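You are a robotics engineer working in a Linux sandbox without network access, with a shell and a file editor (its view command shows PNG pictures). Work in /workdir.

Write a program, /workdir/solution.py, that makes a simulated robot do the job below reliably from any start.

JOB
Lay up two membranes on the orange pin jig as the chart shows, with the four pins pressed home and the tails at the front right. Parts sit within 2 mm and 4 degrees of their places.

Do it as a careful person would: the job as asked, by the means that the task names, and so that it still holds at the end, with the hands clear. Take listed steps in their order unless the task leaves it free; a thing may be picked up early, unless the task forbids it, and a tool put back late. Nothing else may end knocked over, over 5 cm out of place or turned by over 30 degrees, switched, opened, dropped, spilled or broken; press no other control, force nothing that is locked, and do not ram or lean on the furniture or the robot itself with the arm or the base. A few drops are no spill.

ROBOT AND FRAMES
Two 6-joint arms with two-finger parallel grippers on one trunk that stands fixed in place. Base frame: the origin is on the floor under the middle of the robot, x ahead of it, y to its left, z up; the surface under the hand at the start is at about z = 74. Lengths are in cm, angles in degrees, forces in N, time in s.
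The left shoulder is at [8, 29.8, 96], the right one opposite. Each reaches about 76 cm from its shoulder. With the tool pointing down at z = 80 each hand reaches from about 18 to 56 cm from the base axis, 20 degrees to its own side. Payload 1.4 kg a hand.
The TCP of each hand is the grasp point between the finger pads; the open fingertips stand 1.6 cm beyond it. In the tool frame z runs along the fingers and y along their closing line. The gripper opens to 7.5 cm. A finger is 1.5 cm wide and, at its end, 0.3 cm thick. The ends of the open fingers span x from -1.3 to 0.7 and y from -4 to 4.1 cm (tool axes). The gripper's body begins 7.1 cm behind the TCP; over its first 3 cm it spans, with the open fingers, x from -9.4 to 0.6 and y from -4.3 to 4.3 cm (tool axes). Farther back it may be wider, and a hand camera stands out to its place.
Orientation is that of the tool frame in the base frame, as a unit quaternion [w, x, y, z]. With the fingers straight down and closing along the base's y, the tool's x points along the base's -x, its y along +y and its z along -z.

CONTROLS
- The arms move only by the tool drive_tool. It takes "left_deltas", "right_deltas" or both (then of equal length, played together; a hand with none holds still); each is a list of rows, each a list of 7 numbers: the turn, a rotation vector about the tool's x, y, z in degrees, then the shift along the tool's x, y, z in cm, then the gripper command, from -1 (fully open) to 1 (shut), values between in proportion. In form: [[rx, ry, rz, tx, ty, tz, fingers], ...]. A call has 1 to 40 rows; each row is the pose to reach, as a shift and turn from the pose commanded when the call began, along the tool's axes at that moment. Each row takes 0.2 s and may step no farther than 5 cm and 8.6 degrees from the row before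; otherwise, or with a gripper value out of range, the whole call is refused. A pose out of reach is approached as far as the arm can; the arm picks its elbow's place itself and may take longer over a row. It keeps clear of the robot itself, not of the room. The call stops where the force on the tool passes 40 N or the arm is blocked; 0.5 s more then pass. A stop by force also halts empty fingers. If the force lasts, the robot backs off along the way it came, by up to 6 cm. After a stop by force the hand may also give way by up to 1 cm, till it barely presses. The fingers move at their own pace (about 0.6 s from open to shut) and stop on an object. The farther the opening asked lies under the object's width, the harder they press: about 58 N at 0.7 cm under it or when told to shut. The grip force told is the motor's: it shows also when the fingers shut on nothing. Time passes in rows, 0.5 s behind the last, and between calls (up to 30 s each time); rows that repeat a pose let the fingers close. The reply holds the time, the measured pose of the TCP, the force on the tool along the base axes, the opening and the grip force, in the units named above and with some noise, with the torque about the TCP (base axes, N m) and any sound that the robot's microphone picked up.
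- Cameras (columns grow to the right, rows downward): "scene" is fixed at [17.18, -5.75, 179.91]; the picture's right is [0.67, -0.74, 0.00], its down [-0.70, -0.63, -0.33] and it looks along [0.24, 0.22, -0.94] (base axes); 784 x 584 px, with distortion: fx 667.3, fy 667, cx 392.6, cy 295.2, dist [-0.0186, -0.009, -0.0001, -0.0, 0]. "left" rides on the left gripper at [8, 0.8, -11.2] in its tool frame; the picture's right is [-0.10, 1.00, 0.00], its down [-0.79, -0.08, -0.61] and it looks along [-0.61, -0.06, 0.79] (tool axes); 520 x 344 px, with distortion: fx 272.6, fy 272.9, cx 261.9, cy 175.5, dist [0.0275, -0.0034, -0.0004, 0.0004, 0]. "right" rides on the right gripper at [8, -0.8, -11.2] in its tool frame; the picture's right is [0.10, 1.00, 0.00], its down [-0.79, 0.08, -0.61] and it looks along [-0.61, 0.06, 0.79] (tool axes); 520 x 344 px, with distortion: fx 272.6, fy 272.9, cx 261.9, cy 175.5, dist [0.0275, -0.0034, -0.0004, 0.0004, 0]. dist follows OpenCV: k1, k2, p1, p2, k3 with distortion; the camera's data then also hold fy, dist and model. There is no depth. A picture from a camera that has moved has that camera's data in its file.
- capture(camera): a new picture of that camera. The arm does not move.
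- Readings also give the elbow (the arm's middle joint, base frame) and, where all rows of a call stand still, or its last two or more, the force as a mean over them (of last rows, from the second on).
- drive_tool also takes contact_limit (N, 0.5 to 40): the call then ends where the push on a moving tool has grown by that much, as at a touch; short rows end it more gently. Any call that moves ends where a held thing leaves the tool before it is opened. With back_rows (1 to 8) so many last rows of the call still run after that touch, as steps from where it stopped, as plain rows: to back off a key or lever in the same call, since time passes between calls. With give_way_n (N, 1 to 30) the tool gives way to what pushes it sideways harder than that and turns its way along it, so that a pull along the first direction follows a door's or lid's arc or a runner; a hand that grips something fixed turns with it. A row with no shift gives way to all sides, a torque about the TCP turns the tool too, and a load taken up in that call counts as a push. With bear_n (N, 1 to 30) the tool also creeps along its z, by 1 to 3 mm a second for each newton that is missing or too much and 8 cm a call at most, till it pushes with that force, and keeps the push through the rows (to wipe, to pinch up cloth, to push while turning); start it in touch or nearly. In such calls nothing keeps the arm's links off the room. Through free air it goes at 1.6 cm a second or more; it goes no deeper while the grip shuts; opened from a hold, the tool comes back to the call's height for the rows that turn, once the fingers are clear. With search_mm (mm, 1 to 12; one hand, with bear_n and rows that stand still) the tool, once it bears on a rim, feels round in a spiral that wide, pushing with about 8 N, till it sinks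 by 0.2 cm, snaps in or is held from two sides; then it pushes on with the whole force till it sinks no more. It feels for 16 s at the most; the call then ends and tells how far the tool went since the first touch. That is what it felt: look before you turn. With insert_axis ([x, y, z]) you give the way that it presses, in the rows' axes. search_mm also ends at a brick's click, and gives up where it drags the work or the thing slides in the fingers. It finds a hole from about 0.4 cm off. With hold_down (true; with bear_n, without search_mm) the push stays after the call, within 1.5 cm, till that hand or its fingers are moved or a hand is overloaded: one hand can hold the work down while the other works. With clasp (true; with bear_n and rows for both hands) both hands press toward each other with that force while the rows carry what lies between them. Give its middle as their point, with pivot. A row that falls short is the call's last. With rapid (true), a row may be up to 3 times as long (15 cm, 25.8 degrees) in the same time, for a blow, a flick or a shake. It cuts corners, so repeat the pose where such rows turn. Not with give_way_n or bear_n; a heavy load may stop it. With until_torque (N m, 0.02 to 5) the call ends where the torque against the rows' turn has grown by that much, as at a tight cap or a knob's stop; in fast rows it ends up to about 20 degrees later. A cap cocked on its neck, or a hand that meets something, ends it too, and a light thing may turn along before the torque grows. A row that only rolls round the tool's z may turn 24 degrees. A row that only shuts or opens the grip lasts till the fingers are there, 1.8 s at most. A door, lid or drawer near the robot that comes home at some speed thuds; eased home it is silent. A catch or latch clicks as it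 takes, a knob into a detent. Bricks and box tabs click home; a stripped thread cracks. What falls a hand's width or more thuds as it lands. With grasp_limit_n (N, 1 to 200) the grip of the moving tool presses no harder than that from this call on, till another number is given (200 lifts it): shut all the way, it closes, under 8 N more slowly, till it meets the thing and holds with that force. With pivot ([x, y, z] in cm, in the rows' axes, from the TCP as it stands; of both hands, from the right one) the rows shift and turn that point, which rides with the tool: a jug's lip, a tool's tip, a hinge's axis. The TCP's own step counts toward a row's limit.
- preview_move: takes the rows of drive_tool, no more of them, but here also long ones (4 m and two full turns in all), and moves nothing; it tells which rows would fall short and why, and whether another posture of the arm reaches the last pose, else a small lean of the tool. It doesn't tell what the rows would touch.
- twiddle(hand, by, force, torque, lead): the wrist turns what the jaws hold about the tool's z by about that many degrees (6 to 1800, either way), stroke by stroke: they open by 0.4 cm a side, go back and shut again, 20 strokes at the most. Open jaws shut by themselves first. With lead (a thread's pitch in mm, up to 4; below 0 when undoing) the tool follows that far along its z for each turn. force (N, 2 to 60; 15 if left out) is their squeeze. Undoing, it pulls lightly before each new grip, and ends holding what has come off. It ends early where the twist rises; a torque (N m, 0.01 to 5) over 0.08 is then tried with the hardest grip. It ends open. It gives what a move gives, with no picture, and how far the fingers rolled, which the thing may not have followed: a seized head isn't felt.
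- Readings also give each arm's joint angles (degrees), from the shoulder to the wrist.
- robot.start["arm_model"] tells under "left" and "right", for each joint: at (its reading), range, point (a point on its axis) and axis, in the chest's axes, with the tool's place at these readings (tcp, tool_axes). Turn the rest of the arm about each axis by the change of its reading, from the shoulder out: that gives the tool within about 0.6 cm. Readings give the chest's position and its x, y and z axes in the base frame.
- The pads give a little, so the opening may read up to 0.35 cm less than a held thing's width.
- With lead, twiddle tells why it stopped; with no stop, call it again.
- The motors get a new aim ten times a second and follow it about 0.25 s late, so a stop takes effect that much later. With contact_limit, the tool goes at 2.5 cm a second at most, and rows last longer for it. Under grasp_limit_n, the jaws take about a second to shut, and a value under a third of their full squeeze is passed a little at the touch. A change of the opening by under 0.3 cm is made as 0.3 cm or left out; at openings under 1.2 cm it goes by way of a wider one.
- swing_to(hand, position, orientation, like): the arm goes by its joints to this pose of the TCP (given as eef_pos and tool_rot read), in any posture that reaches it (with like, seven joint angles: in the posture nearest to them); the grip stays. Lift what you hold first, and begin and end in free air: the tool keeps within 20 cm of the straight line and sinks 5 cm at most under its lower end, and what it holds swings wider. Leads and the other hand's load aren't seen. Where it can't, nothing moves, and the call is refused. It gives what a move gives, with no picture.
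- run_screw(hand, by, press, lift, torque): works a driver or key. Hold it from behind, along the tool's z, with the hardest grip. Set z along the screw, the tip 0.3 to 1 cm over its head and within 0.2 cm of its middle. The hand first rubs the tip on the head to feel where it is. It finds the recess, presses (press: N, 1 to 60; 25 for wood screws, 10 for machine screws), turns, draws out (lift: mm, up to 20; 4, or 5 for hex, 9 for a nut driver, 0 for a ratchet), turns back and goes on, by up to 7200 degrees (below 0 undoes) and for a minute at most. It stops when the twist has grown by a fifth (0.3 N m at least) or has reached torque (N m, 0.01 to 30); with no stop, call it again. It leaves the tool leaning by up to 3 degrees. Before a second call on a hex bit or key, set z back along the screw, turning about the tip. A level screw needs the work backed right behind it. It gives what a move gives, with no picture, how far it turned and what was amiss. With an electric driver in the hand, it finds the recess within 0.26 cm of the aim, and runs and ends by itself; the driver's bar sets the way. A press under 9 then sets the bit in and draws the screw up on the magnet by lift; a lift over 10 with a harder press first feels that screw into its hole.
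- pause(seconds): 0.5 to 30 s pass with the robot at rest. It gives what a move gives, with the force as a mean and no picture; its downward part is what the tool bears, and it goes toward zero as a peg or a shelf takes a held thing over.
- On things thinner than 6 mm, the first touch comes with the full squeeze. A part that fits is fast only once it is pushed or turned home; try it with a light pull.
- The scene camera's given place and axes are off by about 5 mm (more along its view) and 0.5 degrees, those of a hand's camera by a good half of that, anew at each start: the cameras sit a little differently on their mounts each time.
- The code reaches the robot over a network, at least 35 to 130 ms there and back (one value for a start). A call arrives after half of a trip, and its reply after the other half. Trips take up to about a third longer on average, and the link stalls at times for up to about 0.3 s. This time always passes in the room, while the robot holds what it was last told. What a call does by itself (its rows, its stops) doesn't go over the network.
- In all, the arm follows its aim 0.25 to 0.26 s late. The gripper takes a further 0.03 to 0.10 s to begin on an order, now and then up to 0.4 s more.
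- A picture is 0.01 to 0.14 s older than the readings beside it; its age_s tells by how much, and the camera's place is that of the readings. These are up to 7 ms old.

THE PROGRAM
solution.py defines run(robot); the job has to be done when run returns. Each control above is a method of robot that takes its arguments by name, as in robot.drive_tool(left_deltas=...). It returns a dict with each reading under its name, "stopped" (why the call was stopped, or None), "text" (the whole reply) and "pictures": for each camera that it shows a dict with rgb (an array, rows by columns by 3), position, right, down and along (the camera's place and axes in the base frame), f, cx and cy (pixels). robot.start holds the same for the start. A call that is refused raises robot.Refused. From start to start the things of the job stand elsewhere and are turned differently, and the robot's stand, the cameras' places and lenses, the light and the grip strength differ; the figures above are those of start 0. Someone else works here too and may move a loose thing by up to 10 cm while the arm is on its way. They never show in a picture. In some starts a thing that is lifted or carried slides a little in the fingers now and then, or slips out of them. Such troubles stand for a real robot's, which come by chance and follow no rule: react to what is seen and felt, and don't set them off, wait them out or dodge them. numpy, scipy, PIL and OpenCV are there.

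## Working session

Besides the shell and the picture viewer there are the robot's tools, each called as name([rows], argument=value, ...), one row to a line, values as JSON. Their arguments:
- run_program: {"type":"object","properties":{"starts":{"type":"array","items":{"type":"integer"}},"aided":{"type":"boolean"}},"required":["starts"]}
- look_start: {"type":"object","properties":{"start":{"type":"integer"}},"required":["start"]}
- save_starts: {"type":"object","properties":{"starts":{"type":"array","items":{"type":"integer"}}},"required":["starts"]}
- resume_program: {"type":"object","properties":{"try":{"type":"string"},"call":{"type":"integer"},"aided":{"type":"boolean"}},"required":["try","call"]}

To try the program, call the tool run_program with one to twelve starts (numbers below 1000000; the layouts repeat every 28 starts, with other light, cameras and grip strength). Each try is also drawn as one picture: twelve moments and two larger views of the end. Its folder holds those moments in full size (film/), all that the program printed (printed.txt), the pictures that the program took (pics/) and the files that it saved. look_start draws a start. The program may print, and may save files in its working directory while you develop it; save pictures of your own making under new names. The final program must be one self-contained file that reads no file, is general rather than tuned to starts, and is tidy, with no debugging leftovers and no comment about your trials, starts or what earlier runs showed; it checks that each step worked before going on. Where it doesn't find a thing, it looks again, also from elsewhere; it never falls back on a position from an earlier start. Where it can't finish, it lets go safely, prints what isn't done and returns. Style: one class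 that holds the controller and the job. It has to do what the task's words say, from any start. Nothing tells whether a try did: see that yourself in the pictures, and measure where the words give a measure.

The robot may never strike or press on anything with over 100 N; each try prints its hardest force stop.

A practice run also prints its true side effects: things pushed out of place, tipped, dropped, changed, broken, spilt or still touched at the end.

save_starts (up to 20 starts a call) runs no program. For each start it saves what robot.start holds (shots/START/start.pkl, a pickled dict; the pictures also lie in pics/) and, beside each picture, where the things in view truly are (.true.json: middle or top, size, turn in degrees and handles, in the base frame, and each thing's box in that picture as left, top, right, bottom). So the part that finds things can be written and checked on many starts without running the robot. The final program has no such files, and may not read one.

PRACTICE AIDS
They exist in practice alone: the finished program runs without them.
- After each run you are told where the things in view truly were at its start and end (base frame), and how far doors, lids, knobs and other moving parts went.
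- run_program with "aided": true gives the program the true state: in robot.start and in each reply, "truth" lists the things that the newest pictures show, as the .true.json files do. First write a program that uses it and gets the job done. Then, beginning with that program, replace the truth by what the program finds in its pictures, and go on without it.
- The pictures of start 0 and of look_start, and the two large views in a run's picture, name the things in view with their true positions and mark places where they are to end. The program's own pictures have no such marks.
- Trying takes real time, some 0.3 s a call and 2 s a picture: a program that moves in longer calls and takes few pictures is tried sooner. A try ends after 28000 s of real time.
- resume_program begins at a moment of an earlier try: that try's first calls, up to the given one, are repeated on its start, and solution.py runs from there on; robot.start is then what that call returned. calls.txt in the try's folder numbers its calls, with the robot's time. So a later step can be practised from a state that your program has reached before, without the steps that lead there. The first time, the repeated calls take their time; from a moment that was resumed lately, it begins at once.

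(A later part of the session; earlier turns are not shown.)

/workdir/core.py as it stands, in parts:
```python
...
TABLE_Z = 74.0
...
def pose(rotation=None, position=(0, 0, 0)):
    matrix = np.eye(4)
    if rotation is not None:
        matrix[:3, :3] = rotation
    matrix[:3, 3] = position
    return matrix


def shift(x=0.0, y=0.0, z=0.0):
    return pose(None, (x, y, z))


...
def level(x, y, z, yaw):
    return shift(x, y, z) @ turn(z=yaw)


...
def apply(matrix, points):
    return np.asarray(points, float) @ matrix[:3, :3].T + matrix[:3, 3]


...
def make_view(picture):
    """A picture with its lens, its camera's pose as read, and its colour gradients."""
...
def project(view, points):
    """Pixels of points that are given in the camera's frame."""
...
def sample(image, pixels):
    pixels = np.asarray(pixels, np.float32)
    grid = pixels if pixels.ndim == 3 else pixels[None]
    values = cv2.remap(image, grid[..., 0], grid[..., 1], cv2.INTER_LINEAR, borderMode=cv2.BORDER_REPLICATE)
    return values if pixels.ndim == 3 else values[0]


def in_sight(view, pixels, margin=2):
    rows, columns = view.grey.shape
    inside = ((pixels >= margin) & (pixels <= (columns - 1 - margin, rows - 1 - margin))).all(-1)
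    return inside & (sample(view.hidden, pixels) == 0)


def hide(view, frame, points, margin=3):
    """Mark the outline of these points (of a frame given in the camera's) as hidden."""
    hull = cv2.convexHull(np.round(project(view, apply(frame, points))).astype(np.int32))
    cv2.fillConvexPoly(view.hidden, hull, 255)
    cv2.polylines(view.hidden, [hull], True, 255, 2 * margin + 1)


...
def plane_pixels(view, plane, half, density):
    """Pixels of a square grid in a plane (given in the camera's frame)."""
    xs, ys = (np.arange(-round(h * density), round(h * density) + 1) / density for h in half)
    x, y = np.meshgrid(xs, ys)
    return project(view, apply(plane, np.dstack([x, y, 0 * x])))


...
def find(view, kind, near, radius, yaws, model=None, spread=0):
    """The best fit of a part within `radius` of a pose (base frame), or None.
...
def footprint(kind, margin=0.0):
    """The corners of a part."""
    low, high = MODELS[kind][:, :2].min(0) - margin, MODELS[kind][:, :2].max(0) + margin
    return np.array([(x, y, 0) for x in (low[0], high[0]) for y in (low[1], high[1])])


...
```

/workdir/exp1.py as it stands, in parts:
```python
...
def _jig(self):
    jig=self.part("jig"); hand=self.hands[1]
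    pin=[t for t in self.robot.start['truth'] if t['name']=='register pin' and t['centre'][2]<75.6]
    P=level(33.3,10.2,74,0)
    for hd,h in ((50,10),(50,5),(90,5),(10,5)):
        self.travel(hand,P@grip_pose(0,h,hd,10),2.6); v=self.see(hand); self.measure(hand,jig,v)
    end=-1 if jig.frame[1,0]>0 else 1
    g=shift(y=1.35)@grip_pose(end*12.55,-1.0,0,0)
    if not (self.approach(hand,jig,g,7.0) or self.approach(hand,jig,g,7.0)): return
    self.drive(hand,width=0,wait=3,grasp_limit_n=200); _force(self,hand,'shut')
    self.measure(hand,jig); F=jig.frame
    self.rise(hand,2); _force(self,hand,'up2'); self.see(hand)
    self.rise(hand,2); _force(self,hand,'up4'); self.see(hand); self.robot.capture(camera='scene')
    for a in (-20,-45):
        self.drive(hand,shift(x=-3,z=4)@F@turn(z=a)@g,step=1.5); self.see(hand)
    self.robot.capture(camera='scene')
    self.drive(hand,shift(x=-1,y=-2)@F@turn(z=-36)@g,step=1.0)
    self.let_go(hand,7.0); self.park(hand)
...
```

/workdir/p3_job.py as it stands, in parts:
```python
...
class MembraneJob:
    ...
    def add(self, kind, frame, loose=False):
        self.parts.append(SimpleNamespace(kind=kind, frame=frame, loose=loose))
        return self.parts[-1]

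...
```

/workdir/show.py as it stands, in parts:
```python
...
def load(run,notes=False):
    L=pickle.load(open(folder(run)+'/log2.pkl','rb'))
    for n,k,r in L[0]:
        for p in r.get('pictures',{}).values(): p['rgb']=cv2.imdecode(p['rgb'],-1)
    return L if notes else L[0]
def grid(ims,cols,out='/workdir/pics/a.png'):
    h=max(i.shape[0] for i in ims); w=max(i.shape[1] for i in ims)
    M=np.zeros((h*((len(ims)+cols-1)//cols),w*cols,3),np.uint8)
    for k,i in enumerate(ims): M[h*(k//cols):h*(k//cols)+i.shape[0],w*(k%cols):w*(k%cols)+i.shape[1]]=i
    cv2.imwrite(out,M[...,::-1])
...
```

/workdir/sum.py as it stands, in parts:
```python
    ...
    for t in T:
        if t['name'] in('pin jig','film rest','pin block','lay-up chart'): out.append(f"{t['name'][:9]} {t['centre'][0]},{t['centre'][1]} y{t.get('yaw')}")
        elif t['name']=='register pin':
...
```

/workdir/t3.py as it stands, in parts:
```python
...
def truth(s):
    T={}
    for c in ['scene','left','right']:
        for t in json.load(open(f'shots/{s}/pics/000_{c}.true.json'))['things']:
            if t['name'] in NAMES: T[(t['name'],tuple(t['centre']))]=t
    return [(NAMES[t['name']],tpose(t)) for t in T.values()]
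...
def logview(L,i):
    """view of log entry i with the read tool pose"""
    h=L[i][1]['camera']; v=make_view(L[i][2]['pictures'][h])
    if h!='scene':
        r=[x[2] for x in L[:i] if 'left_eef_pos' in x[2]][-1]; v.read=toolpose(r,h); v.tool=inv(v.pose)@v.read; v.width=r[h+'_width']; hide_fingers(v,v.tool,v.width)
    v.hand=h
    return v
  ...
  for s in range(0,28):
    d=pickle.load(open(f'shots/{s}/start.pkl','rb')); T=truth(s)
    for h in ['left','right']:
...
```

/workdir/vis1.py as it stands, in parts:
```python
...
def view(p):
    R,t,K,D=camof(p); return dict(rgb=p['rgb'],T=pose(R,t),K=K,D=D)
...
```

View /workdir/pics/a.png

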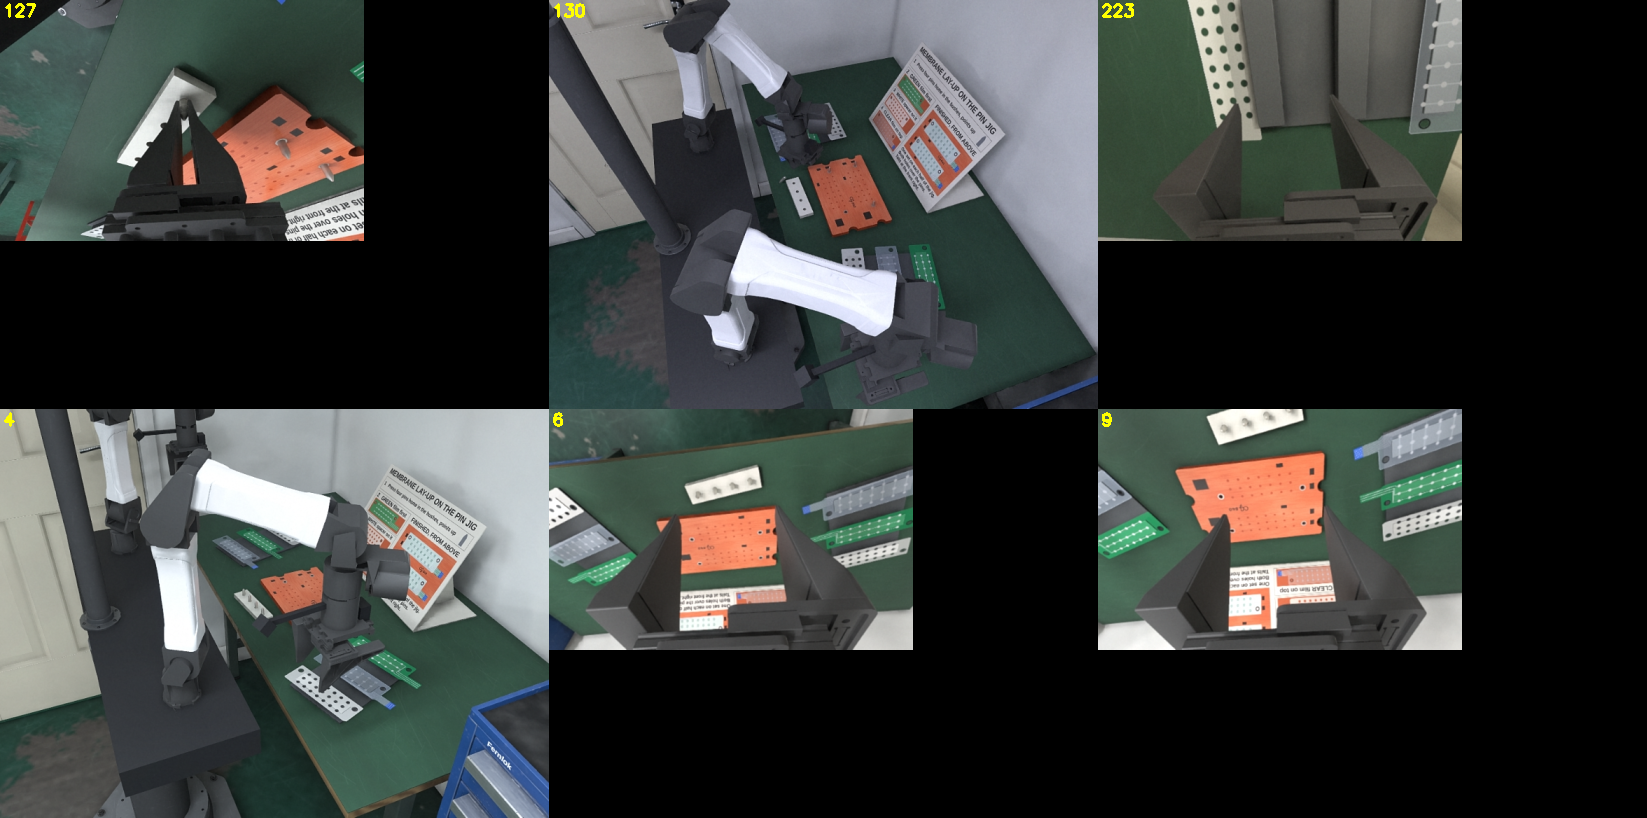

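```bash
cd /workdir && python3 - <<'E'
from t3 import *
import json
names=set()
for s in range(28):
    T={}
    for c in ['scene','left','right']:
        for t in json.load(open(f'shots/{s}/pics/000_{c}.true.json'))['things']: T[t['name']]=t; names.add(t['name'])
    if 'lay-up chart' in T and 'pin jig' in T:
        c,j=T['lay-up chart'],T['pin jig']; print(s,np.array(c['centre'])-j['centre'],c['yaw'],j['yaw'],c.get('size'))
print(names); print(T['pin jig']); print(T['film rest'],T['register pin'])
# bottom corners of the chart from the scene pictures
for s in range(28):
    d=pickle.load(open(f'shots/{s}/start.pkl','rb')); v=make_view(d['pictures']['scene']); J=[F for k,F in truth(s) if k=='jig'][0]
    px=plane_pixels(v,inv(v.pose)@shift(J[0,3]+10,J[1,3],74.2),(20,45),4); im=sample(v.rgb,px).astype(np.uint8)
    im=np.ascontiguousarray(im.transpose(1,0,2)[::-1,::-1]); 
    for x in (10,15,20): cv2.line(im,(0,80-(x-10)*4),(360,80-(x-10)*4),(255,0,255),1)
    cv2.putText(im,str(s),(3,16),0,.55,(255,255,0),2)
    globals().setdefault('ims',[]).append(im)
from show import grid
grid(ims,4)
E
```

```text
3 [28.2  8.2 12.7] -87.0 -90.0 [42.0, 19.3, 26.5]
4 [27.8 -4.1 12.7] -89.0 -90.0 [42.0, 19.3, 26.5]
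5 [26.5  5.4 12.7] -94.0 -90.0 [42.0, 19.3, 26.5]
6 [27.3  1.6 12.7] -91.0 -90.0 [42.0, 19.3, 26.5]
7 [24.1  2.  12.7] -82.0 -90.0 [42.0, 19.3, 26.5]
8 [26.4  0.4 12.7] -88.0 -90.0 [42.0, 19.3, 26.5]
9 [24.6  3.3 12.7] -89.0 -80.0 [42.0, 19.3, 26.5]
10 [25.2  4.9 12.7] -95.0 -90.0 [42.0, 19.3, 26.5]
11 [27.7  8.9 12.7] -92.0 -90.0 [42.0, 19.3, 26.5]
12 [22.8 10.8 12.7] -87.0 -90.0 [42.0, 19.3, 26.5]
16 [22.3  6.3 12.7] -90.0 -90.0 [42.0, 19.3, 26.5]
18 [27.   7.7 12.7] -90.0 -90.0 [42.0, 19.3, 26.5]
19 [27.4  0.2 12.7] -92.0 -90.0 [42.0, 19.3, 26.5]
20 [25.4 -3.8 12.7] -91.0 -76.0 [42.0, 19.3, 26.5]
23 [25.2 -8.1 12.7] -86.0 -90.0 [42.0, 19.3, 26.5]
24 [23.   6.6 12.7] -83.0 -90.0 [42.0, 19.3, 26.5]
26 [28.   1.  12.7] -91.0 -90.0 [42.0, 19.3, 26.5]
27 [25.7  3.2 12.7] -89.0 -90.0 [42.0, 19.3, 26.5]
{'door lever', 'lay-up chart', 'clear keypad film', 'digital scale', 'register pin', 'film rest', 'pin jig', 'pin block', 'green keypad film', 'white spacer film'}
{'name': 'pin jig', 'centre': [48.5, 14.0, 74.6], 'size': [26.0, 17.6, 1.2], 'yaw': -90.0, 'tilt': 0, 'foot_top_z': [74.0, 75.2], 'box': [488, 194, 529, 249]}
{'name': 'film rest', 'centre': [50.1, -17.0, 75.0], 'size': [15.0, 23.0, 2.0], 'yaw': -81.0, 'tilt': 0, 'foot_top_z': [74.0, 76.0], 'box': [360, 144, 473, 253]} {'name': 'register pin', 'centre': [31.8, 2.3, 75.7], 'size': [0.8, 0.8, 3.0], 'yaw': -107.0, 'tilt': 0, 'foot_top_z': [74.2, 77.2]}
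```

View /workdir/pics/a.png

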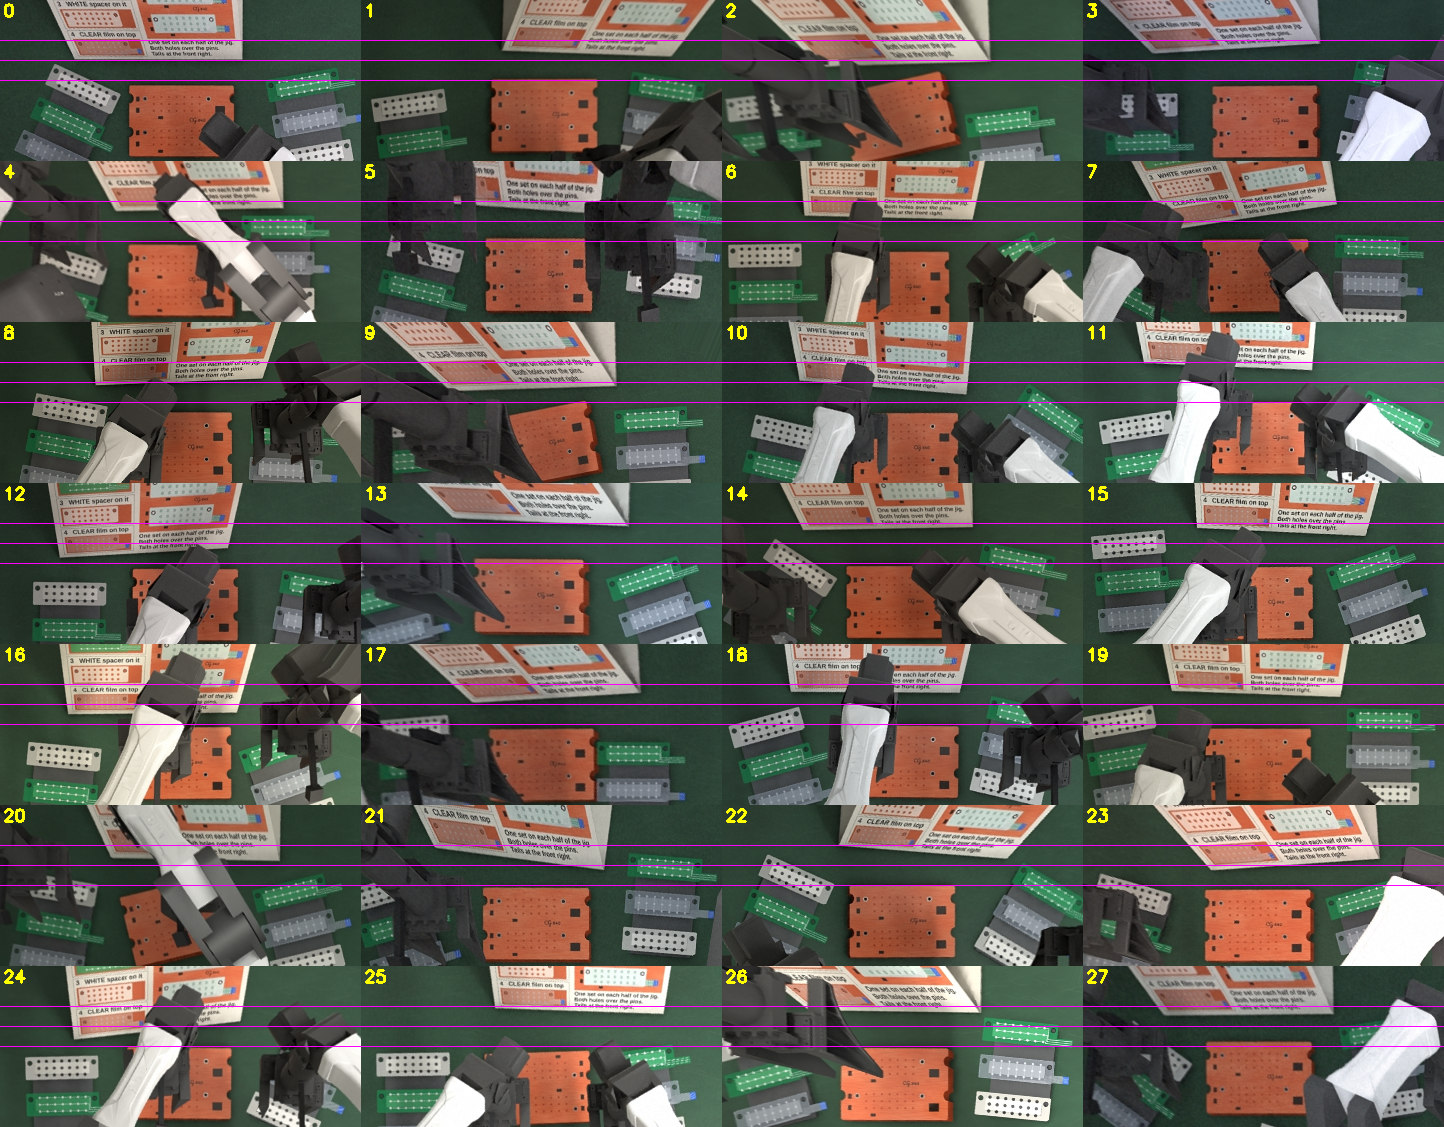

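```bash
cd /workdir && cat > t16.py <<'E'
from bench import *
def find_pin(view, middle, radius, step):
    """The place of a pin that stands on the table within `radius` of `middle`, and how well it shows."""
    x, y = np.meshgrid(*(m + np.arange(-r, r + step / 2, step) for m, r in zip(middle, radius)))
    feet, camera = np.dstack([x, y, 0 * x + TABLE_Z]), inv(view.pose)
    away = (feet - view.pose[:3, 3]) * (1, 1, 0)
    away /= norm(away, axis=2)[..., None] + 1e-9
    side = np.cross(away, (0, 0, 1))
    pixels = project(view, apply(camera, feet))
    colour = np.log(view.rgb + 10)
    free = in_sight(view, pixels)
    if free.sum() < 20:
        return None, 0, None
    red, green, _ = np.moveaxis(colour - np.median(sample(colour, pixels)[free], axis=0), 2, 0)
    odd = np.clip(np.maximum(red / 0.5, (red - green) / 0.2), 0, 1).astype(np.float32)

    def mean(places, unseen):
        values = []
        for out, across, up in places:
            pixels = project(view, apply(camera, feet + out * away + across * side + (0, 0, up)))
            values.append(np.where(in_sight(view, pixels), sample(odd, pixels), unseen))
        return np.mean(values, axis=0)

    body = mean([(0, across, up) for across in (-0.28, 0, 0.28) for up in (0, 0.7, 1.4, 2.1)]
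                + [(-0.3, 0, 0), (0, 0, 2.5), (0, 0, 2.8)], 0)
    flanks = [mean([(0, across, up) for up in (0, 0.7, 1.4, 2.1, 2.8)], 0.3) for across in (-0.58, 0.58)]
    ends = mean([(-0.6, 0, 0), (-0.8, 0, 0), (0.25, 0, 3), (0.5, 0, 3)], 0.3)
    score = cv2.GaussianBlur(body - 0.7 * np.maximum(*flanks) - 0.4 * ends, (0, 0), 0.06 / step)
    best = np.unravel_index(score.argmax(), score.shape)
    return feet[best], score[best], odd
if __name__=='__main__':
  ims=[]
  for run,idx in (('22_25',(7,10,13,16,20,24)),('21_25',(7,13,23,26,28,30))):
    L=load(run)
    for i in idx:
        v=logview(L,i); W=level(47.1,5.0,75.2,92)
        f=find(v,'jig',W,(12,12),np.arange(-12,13,4.),None,5); v.pose=W@inv(f.frame)
        for k,F in truth(25):
            P=footprint(k,.4 if k in('jig','block') else 2.2); hide(v,inv(v.pose)@F,np.vstack([P,P-(0,0,F[2,3]-74)]+([P*(.8,.3,1)+(0,0,2)] if k=='block' else [])))
        t=time.time(); p,s,odd=find_pin(v,(42,5),(18,30),.2); t=time.time()-t
        q,s2,odd2=find_pin(v,p[:2],(1.5,1.5),.04)
        print(run,i,p,'%.2f'%s,q-(34,9.5,74),'%.2f'%s2,'%.1fs'%t)
        u=project(v,apply(inv(v.pose),(34,9.5,75.5))).astype(int); a=np.pad(np.dstack([v.rgb,odd2*255]),((60,60),(60,60),(0,0)))
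        u=np.clip(u,0,(519,343)); c=a[u[1]+20:u[1]+100,u[0]+30:u[0]+90].astype(np.uint8); ims.append(cv2.resize(np.hstack([c[...,:3],c[...,[3,3,3]]]),None,fx=2,fy=2))
  grid(ims,6)
E
python3 t16.py
```

```text
22_25 7 [34.   9.6 74. ] 0.65 [0.06 0.2  0.  ] 0.73 0.2s
22_25 10 [59.6  6.  74. ] 0.33 [25.7  -3.56  0.  ] 0.27 0.1s
22_25 13 [34.2  9.6 74. ] 0.81 [0.1  0.04 0.  ] 0.80 0.1s
22_25 16 [34.2  9.6 74. ] 0.85 [0.1  0.04 0.  ] 0.82 0.1s
22_25 20 [34.   9.6 74. ] 0.94 [0.06 0.08 0.  ] 0.87 0.1s
22_25 24 [34.2  9.4 74. ] 0.81 [ 0.22 -0.04  0.  ] 0.79 0.1s
21_25 7 [60.  10.2 74. ] 0.23 [26.46  1.12  0.  ] 0.38 0.2s
21_25 13 [26.4 -6.6 74. ] 0.30 [ -8.18 -14.6    0.  ] -0.03 0.2s
21_25 23 [34.   9.6 74. ] 0.74 [-0.06  0.24  0.  ] 0.61 0.1s
21_25 26 [36.2  5.8 74. ] 0.35 [ 2.46 -4.56  0.  ] -0.06 0.2s
21_25 28 [27.   7.4 74. ] 0.30 [-6.26 -1.12  0.  ] -0.01 0.2s
21_25 30 [34.6 11.6 74. ] 0.42 [0.34 0.6  0.  ] 0.37 0.2s
```

View /workdir/pics/a.png

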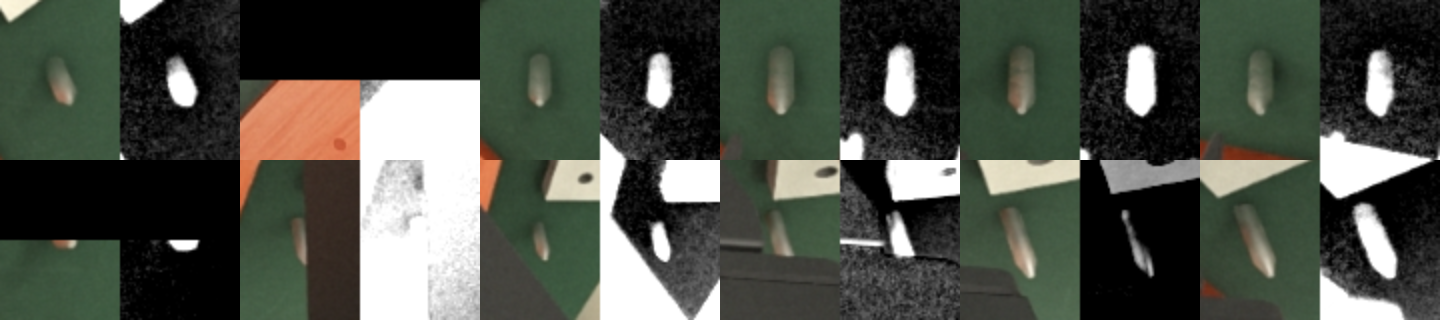

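```bash
cd /workdir && python3 - <<'E'
import glob,re,numpy as np
np.set_printoptions(precision=2,suppress=True,linewidth=200)
A={'pin':[],'film':[],'rest':[],'xy':[]}
for f in glob.glob('runs/023_*/out.txt'):
    st=None; rest=False
    for l in open(f):
        w=l.split()
        if len(w)<3: continue
        if w[1]=='pin' and w[2]!='plan': st='pin'
        if w[1:3]==['film','plan']: st='film'; rest=w[-2]=='False'
        if w[1]=='measure' and 'failed' not in l:
            v=[np.array(x.split(),float) for x in re.findall(r'\[(.*?)\]',l)]
            if w[3]=='jig' and st: A[st].append(v[1][2]); A['xy'].append(np.hypot(*v[2][:2])); st=None
            elif w[3] in('green','white','clear') and rest: A['rest'].append(v[2][2]); rest=False
for k in A: print(k,np.sort(A[k]))
E
grep -A6 "laid? 0 0" runs/023_start14/out.txt | tail -14 | sed 's/np.float64//g' | cut -c1-150; grep -E "over bush|pecked|pressed" runs/023_start13/out.txt | cut -c1-120
```

```text
pin [-0.42 -0.23 -0.17 -0.14 -0.08 -0.07 -0.07 -0.06 -0.05 -0.04 -0.04 -0.03 -0.03 -0.01  0.    0.    0.02  0.03  0.04  0.04  0.06  0.07  0.22]
film [-0.53 -0.24 -0.18 -0.18 -0.17 -0.13 -0.11 -0.05 -0.02  0.    0.04  0.09  0.1   0.12  0.12  0.22  0.23  0.24  0.24  0.27  0.31  0.31  0.44  0.77]
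rest [-0.56 -0.5  -0.46 -0.35 -0.33 -0.28 -0.26 -0.21 -0.19 -0.19 -0.16 -0.09 -0.08 -0.05 -0.05 -0.04 -0.03 -0.   -0.    0.03  0.04  0.06  0.07  0.13  0.17  0.21  0.4   1.21]
xy [0.06 0.13 0.15 0.15 0.18 0.18 0.19 0.2  0.25 0.25 0.27 0.28 0.28 0.28 0.31 0.33 0.35 0.35 0.35 0.37 0.37 0.38 0.41 0.41 0.42 0.44 0.44 0.45 0.52 0.54 0.54 0.55 0.55 0.62 0.64 0.65 0.65 0.67 0.68
 0.73 0.76 0.78 0.79 0.81 1.09 1.29 3.45]
237   laid? 1.9 0 ((0.39), -89, array([-0.02, -0.26,  1.66, -0.11,  0.  , -0.  ]))
237   laid? 0 1.9 ((0.7), 65, array([-0.07, -0.03,  0.15, -0.08, -0.05,  0.64]))
237   laid? 1.9 1.9 ((0.4), -80, array([-0.06, -0.21,  1.65, -0.17,  0.13, -0.13]))
237   laid? 1 0 ((0.68), 52, array([-0.08, -0.03,  0.15, -0.09, -0.04,  0.57]))
237   laid? 0 1 ((0.72), 72, array([-0.06, -0.03,  0.17, -0.06, -0.06,  0.65]))
237 laid clear fit 0.72 [0.98 0.61 0.62 0.  ] [-0.06 -0.03  0.17 -0.06 -0.06  0.65]
--
263   laid? 0 0 ((0.73), 72, array([0.07, 0.01, 0.28, 0.07, 0.01, 0.15]))
263   laid? 1.9 0 ((0.39), -85, array([ 1.08,  0.1 ,  0.64,  1.05, -0.03, -0.3 ]))
263   laid? 0 1.9 ((0.3), -121, array([ 0.93,  0.11, -0.58,  0.79, -0.14,  1.49]))
263   laid? 1.9 1.9 ((0.37), -99, array([ 1.61,  0.06, -0.2 ,  1.52, -0.15,  1.41]))
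263   laid? 1 0 ((0.51), -25, array([ 0.55,  0.05,  0.48,  0.54, -0.01, -0.03]))
263   laid? 0 1 ((0.41), -68, array([-0.07, -0.18,  0.25, -0.09,  0.  ,  1.04]))
263 laid clear fit 0.73 [0.95 0.58 0.81 0.  ] [0.07 0.01 0.28 0.07 0.01 0.15]
36 over bush [0. 0.] [-0.07 -0.    0.34]
38 pecked [ 0.02  0.01 -0.26] [-4.9, 2.3, 4.0]
40 pressed True [ 0.02  0.01 -1.05]
71 over bush [0. 0.] [-0.01 -0.02 -0.1 ]
73 pecked [ 0.05  0.01 -0.01] [-6.1, 4.1, 1.2]
75 pecked [-0.02 -0.02 -0.17] [-4.4, 2.7, 2.2]
77 pressed True [-0.01 -0.   -1.01]
99 over bush [0. 0.] [-0.03  0.06  0.37]
101 pecked [-0.1   0.07  0.01] [2.8, -1.3, 8.8]
103 pecked [-0.1   0.07  0.01] [3.4, -1.4, 13.9]
107 over bush [0.05 0.  ] [ 0.09 -0.07  0.5 ]
109 pecked [0.17 0.09 0.03] [2.0, -0.9, 0.5]
111 pecked [0.15 0.09 0.01] [-4.5, 2.3, 6.0]
113 over bush [ 0.   -0.05] [ 0.1  -0.05  0.44]
115 pecked [ 0.05 -0.11  0.07] [1.1, -0.3, 1.6]
117 pecked [-0.03 -0.1  -0.22] [-5.8, 3.1, 2.4]
119 pressed True [-0.03 -0.1  -1.02]
139 over bush [0. 0.] [0.01 0.01 0.4 ]
141 pecked [-0.02  0.04 -0.29] [3.3, 1.3, 3.2]
143 pressed True [-0.02  0.04 -1.05]
```

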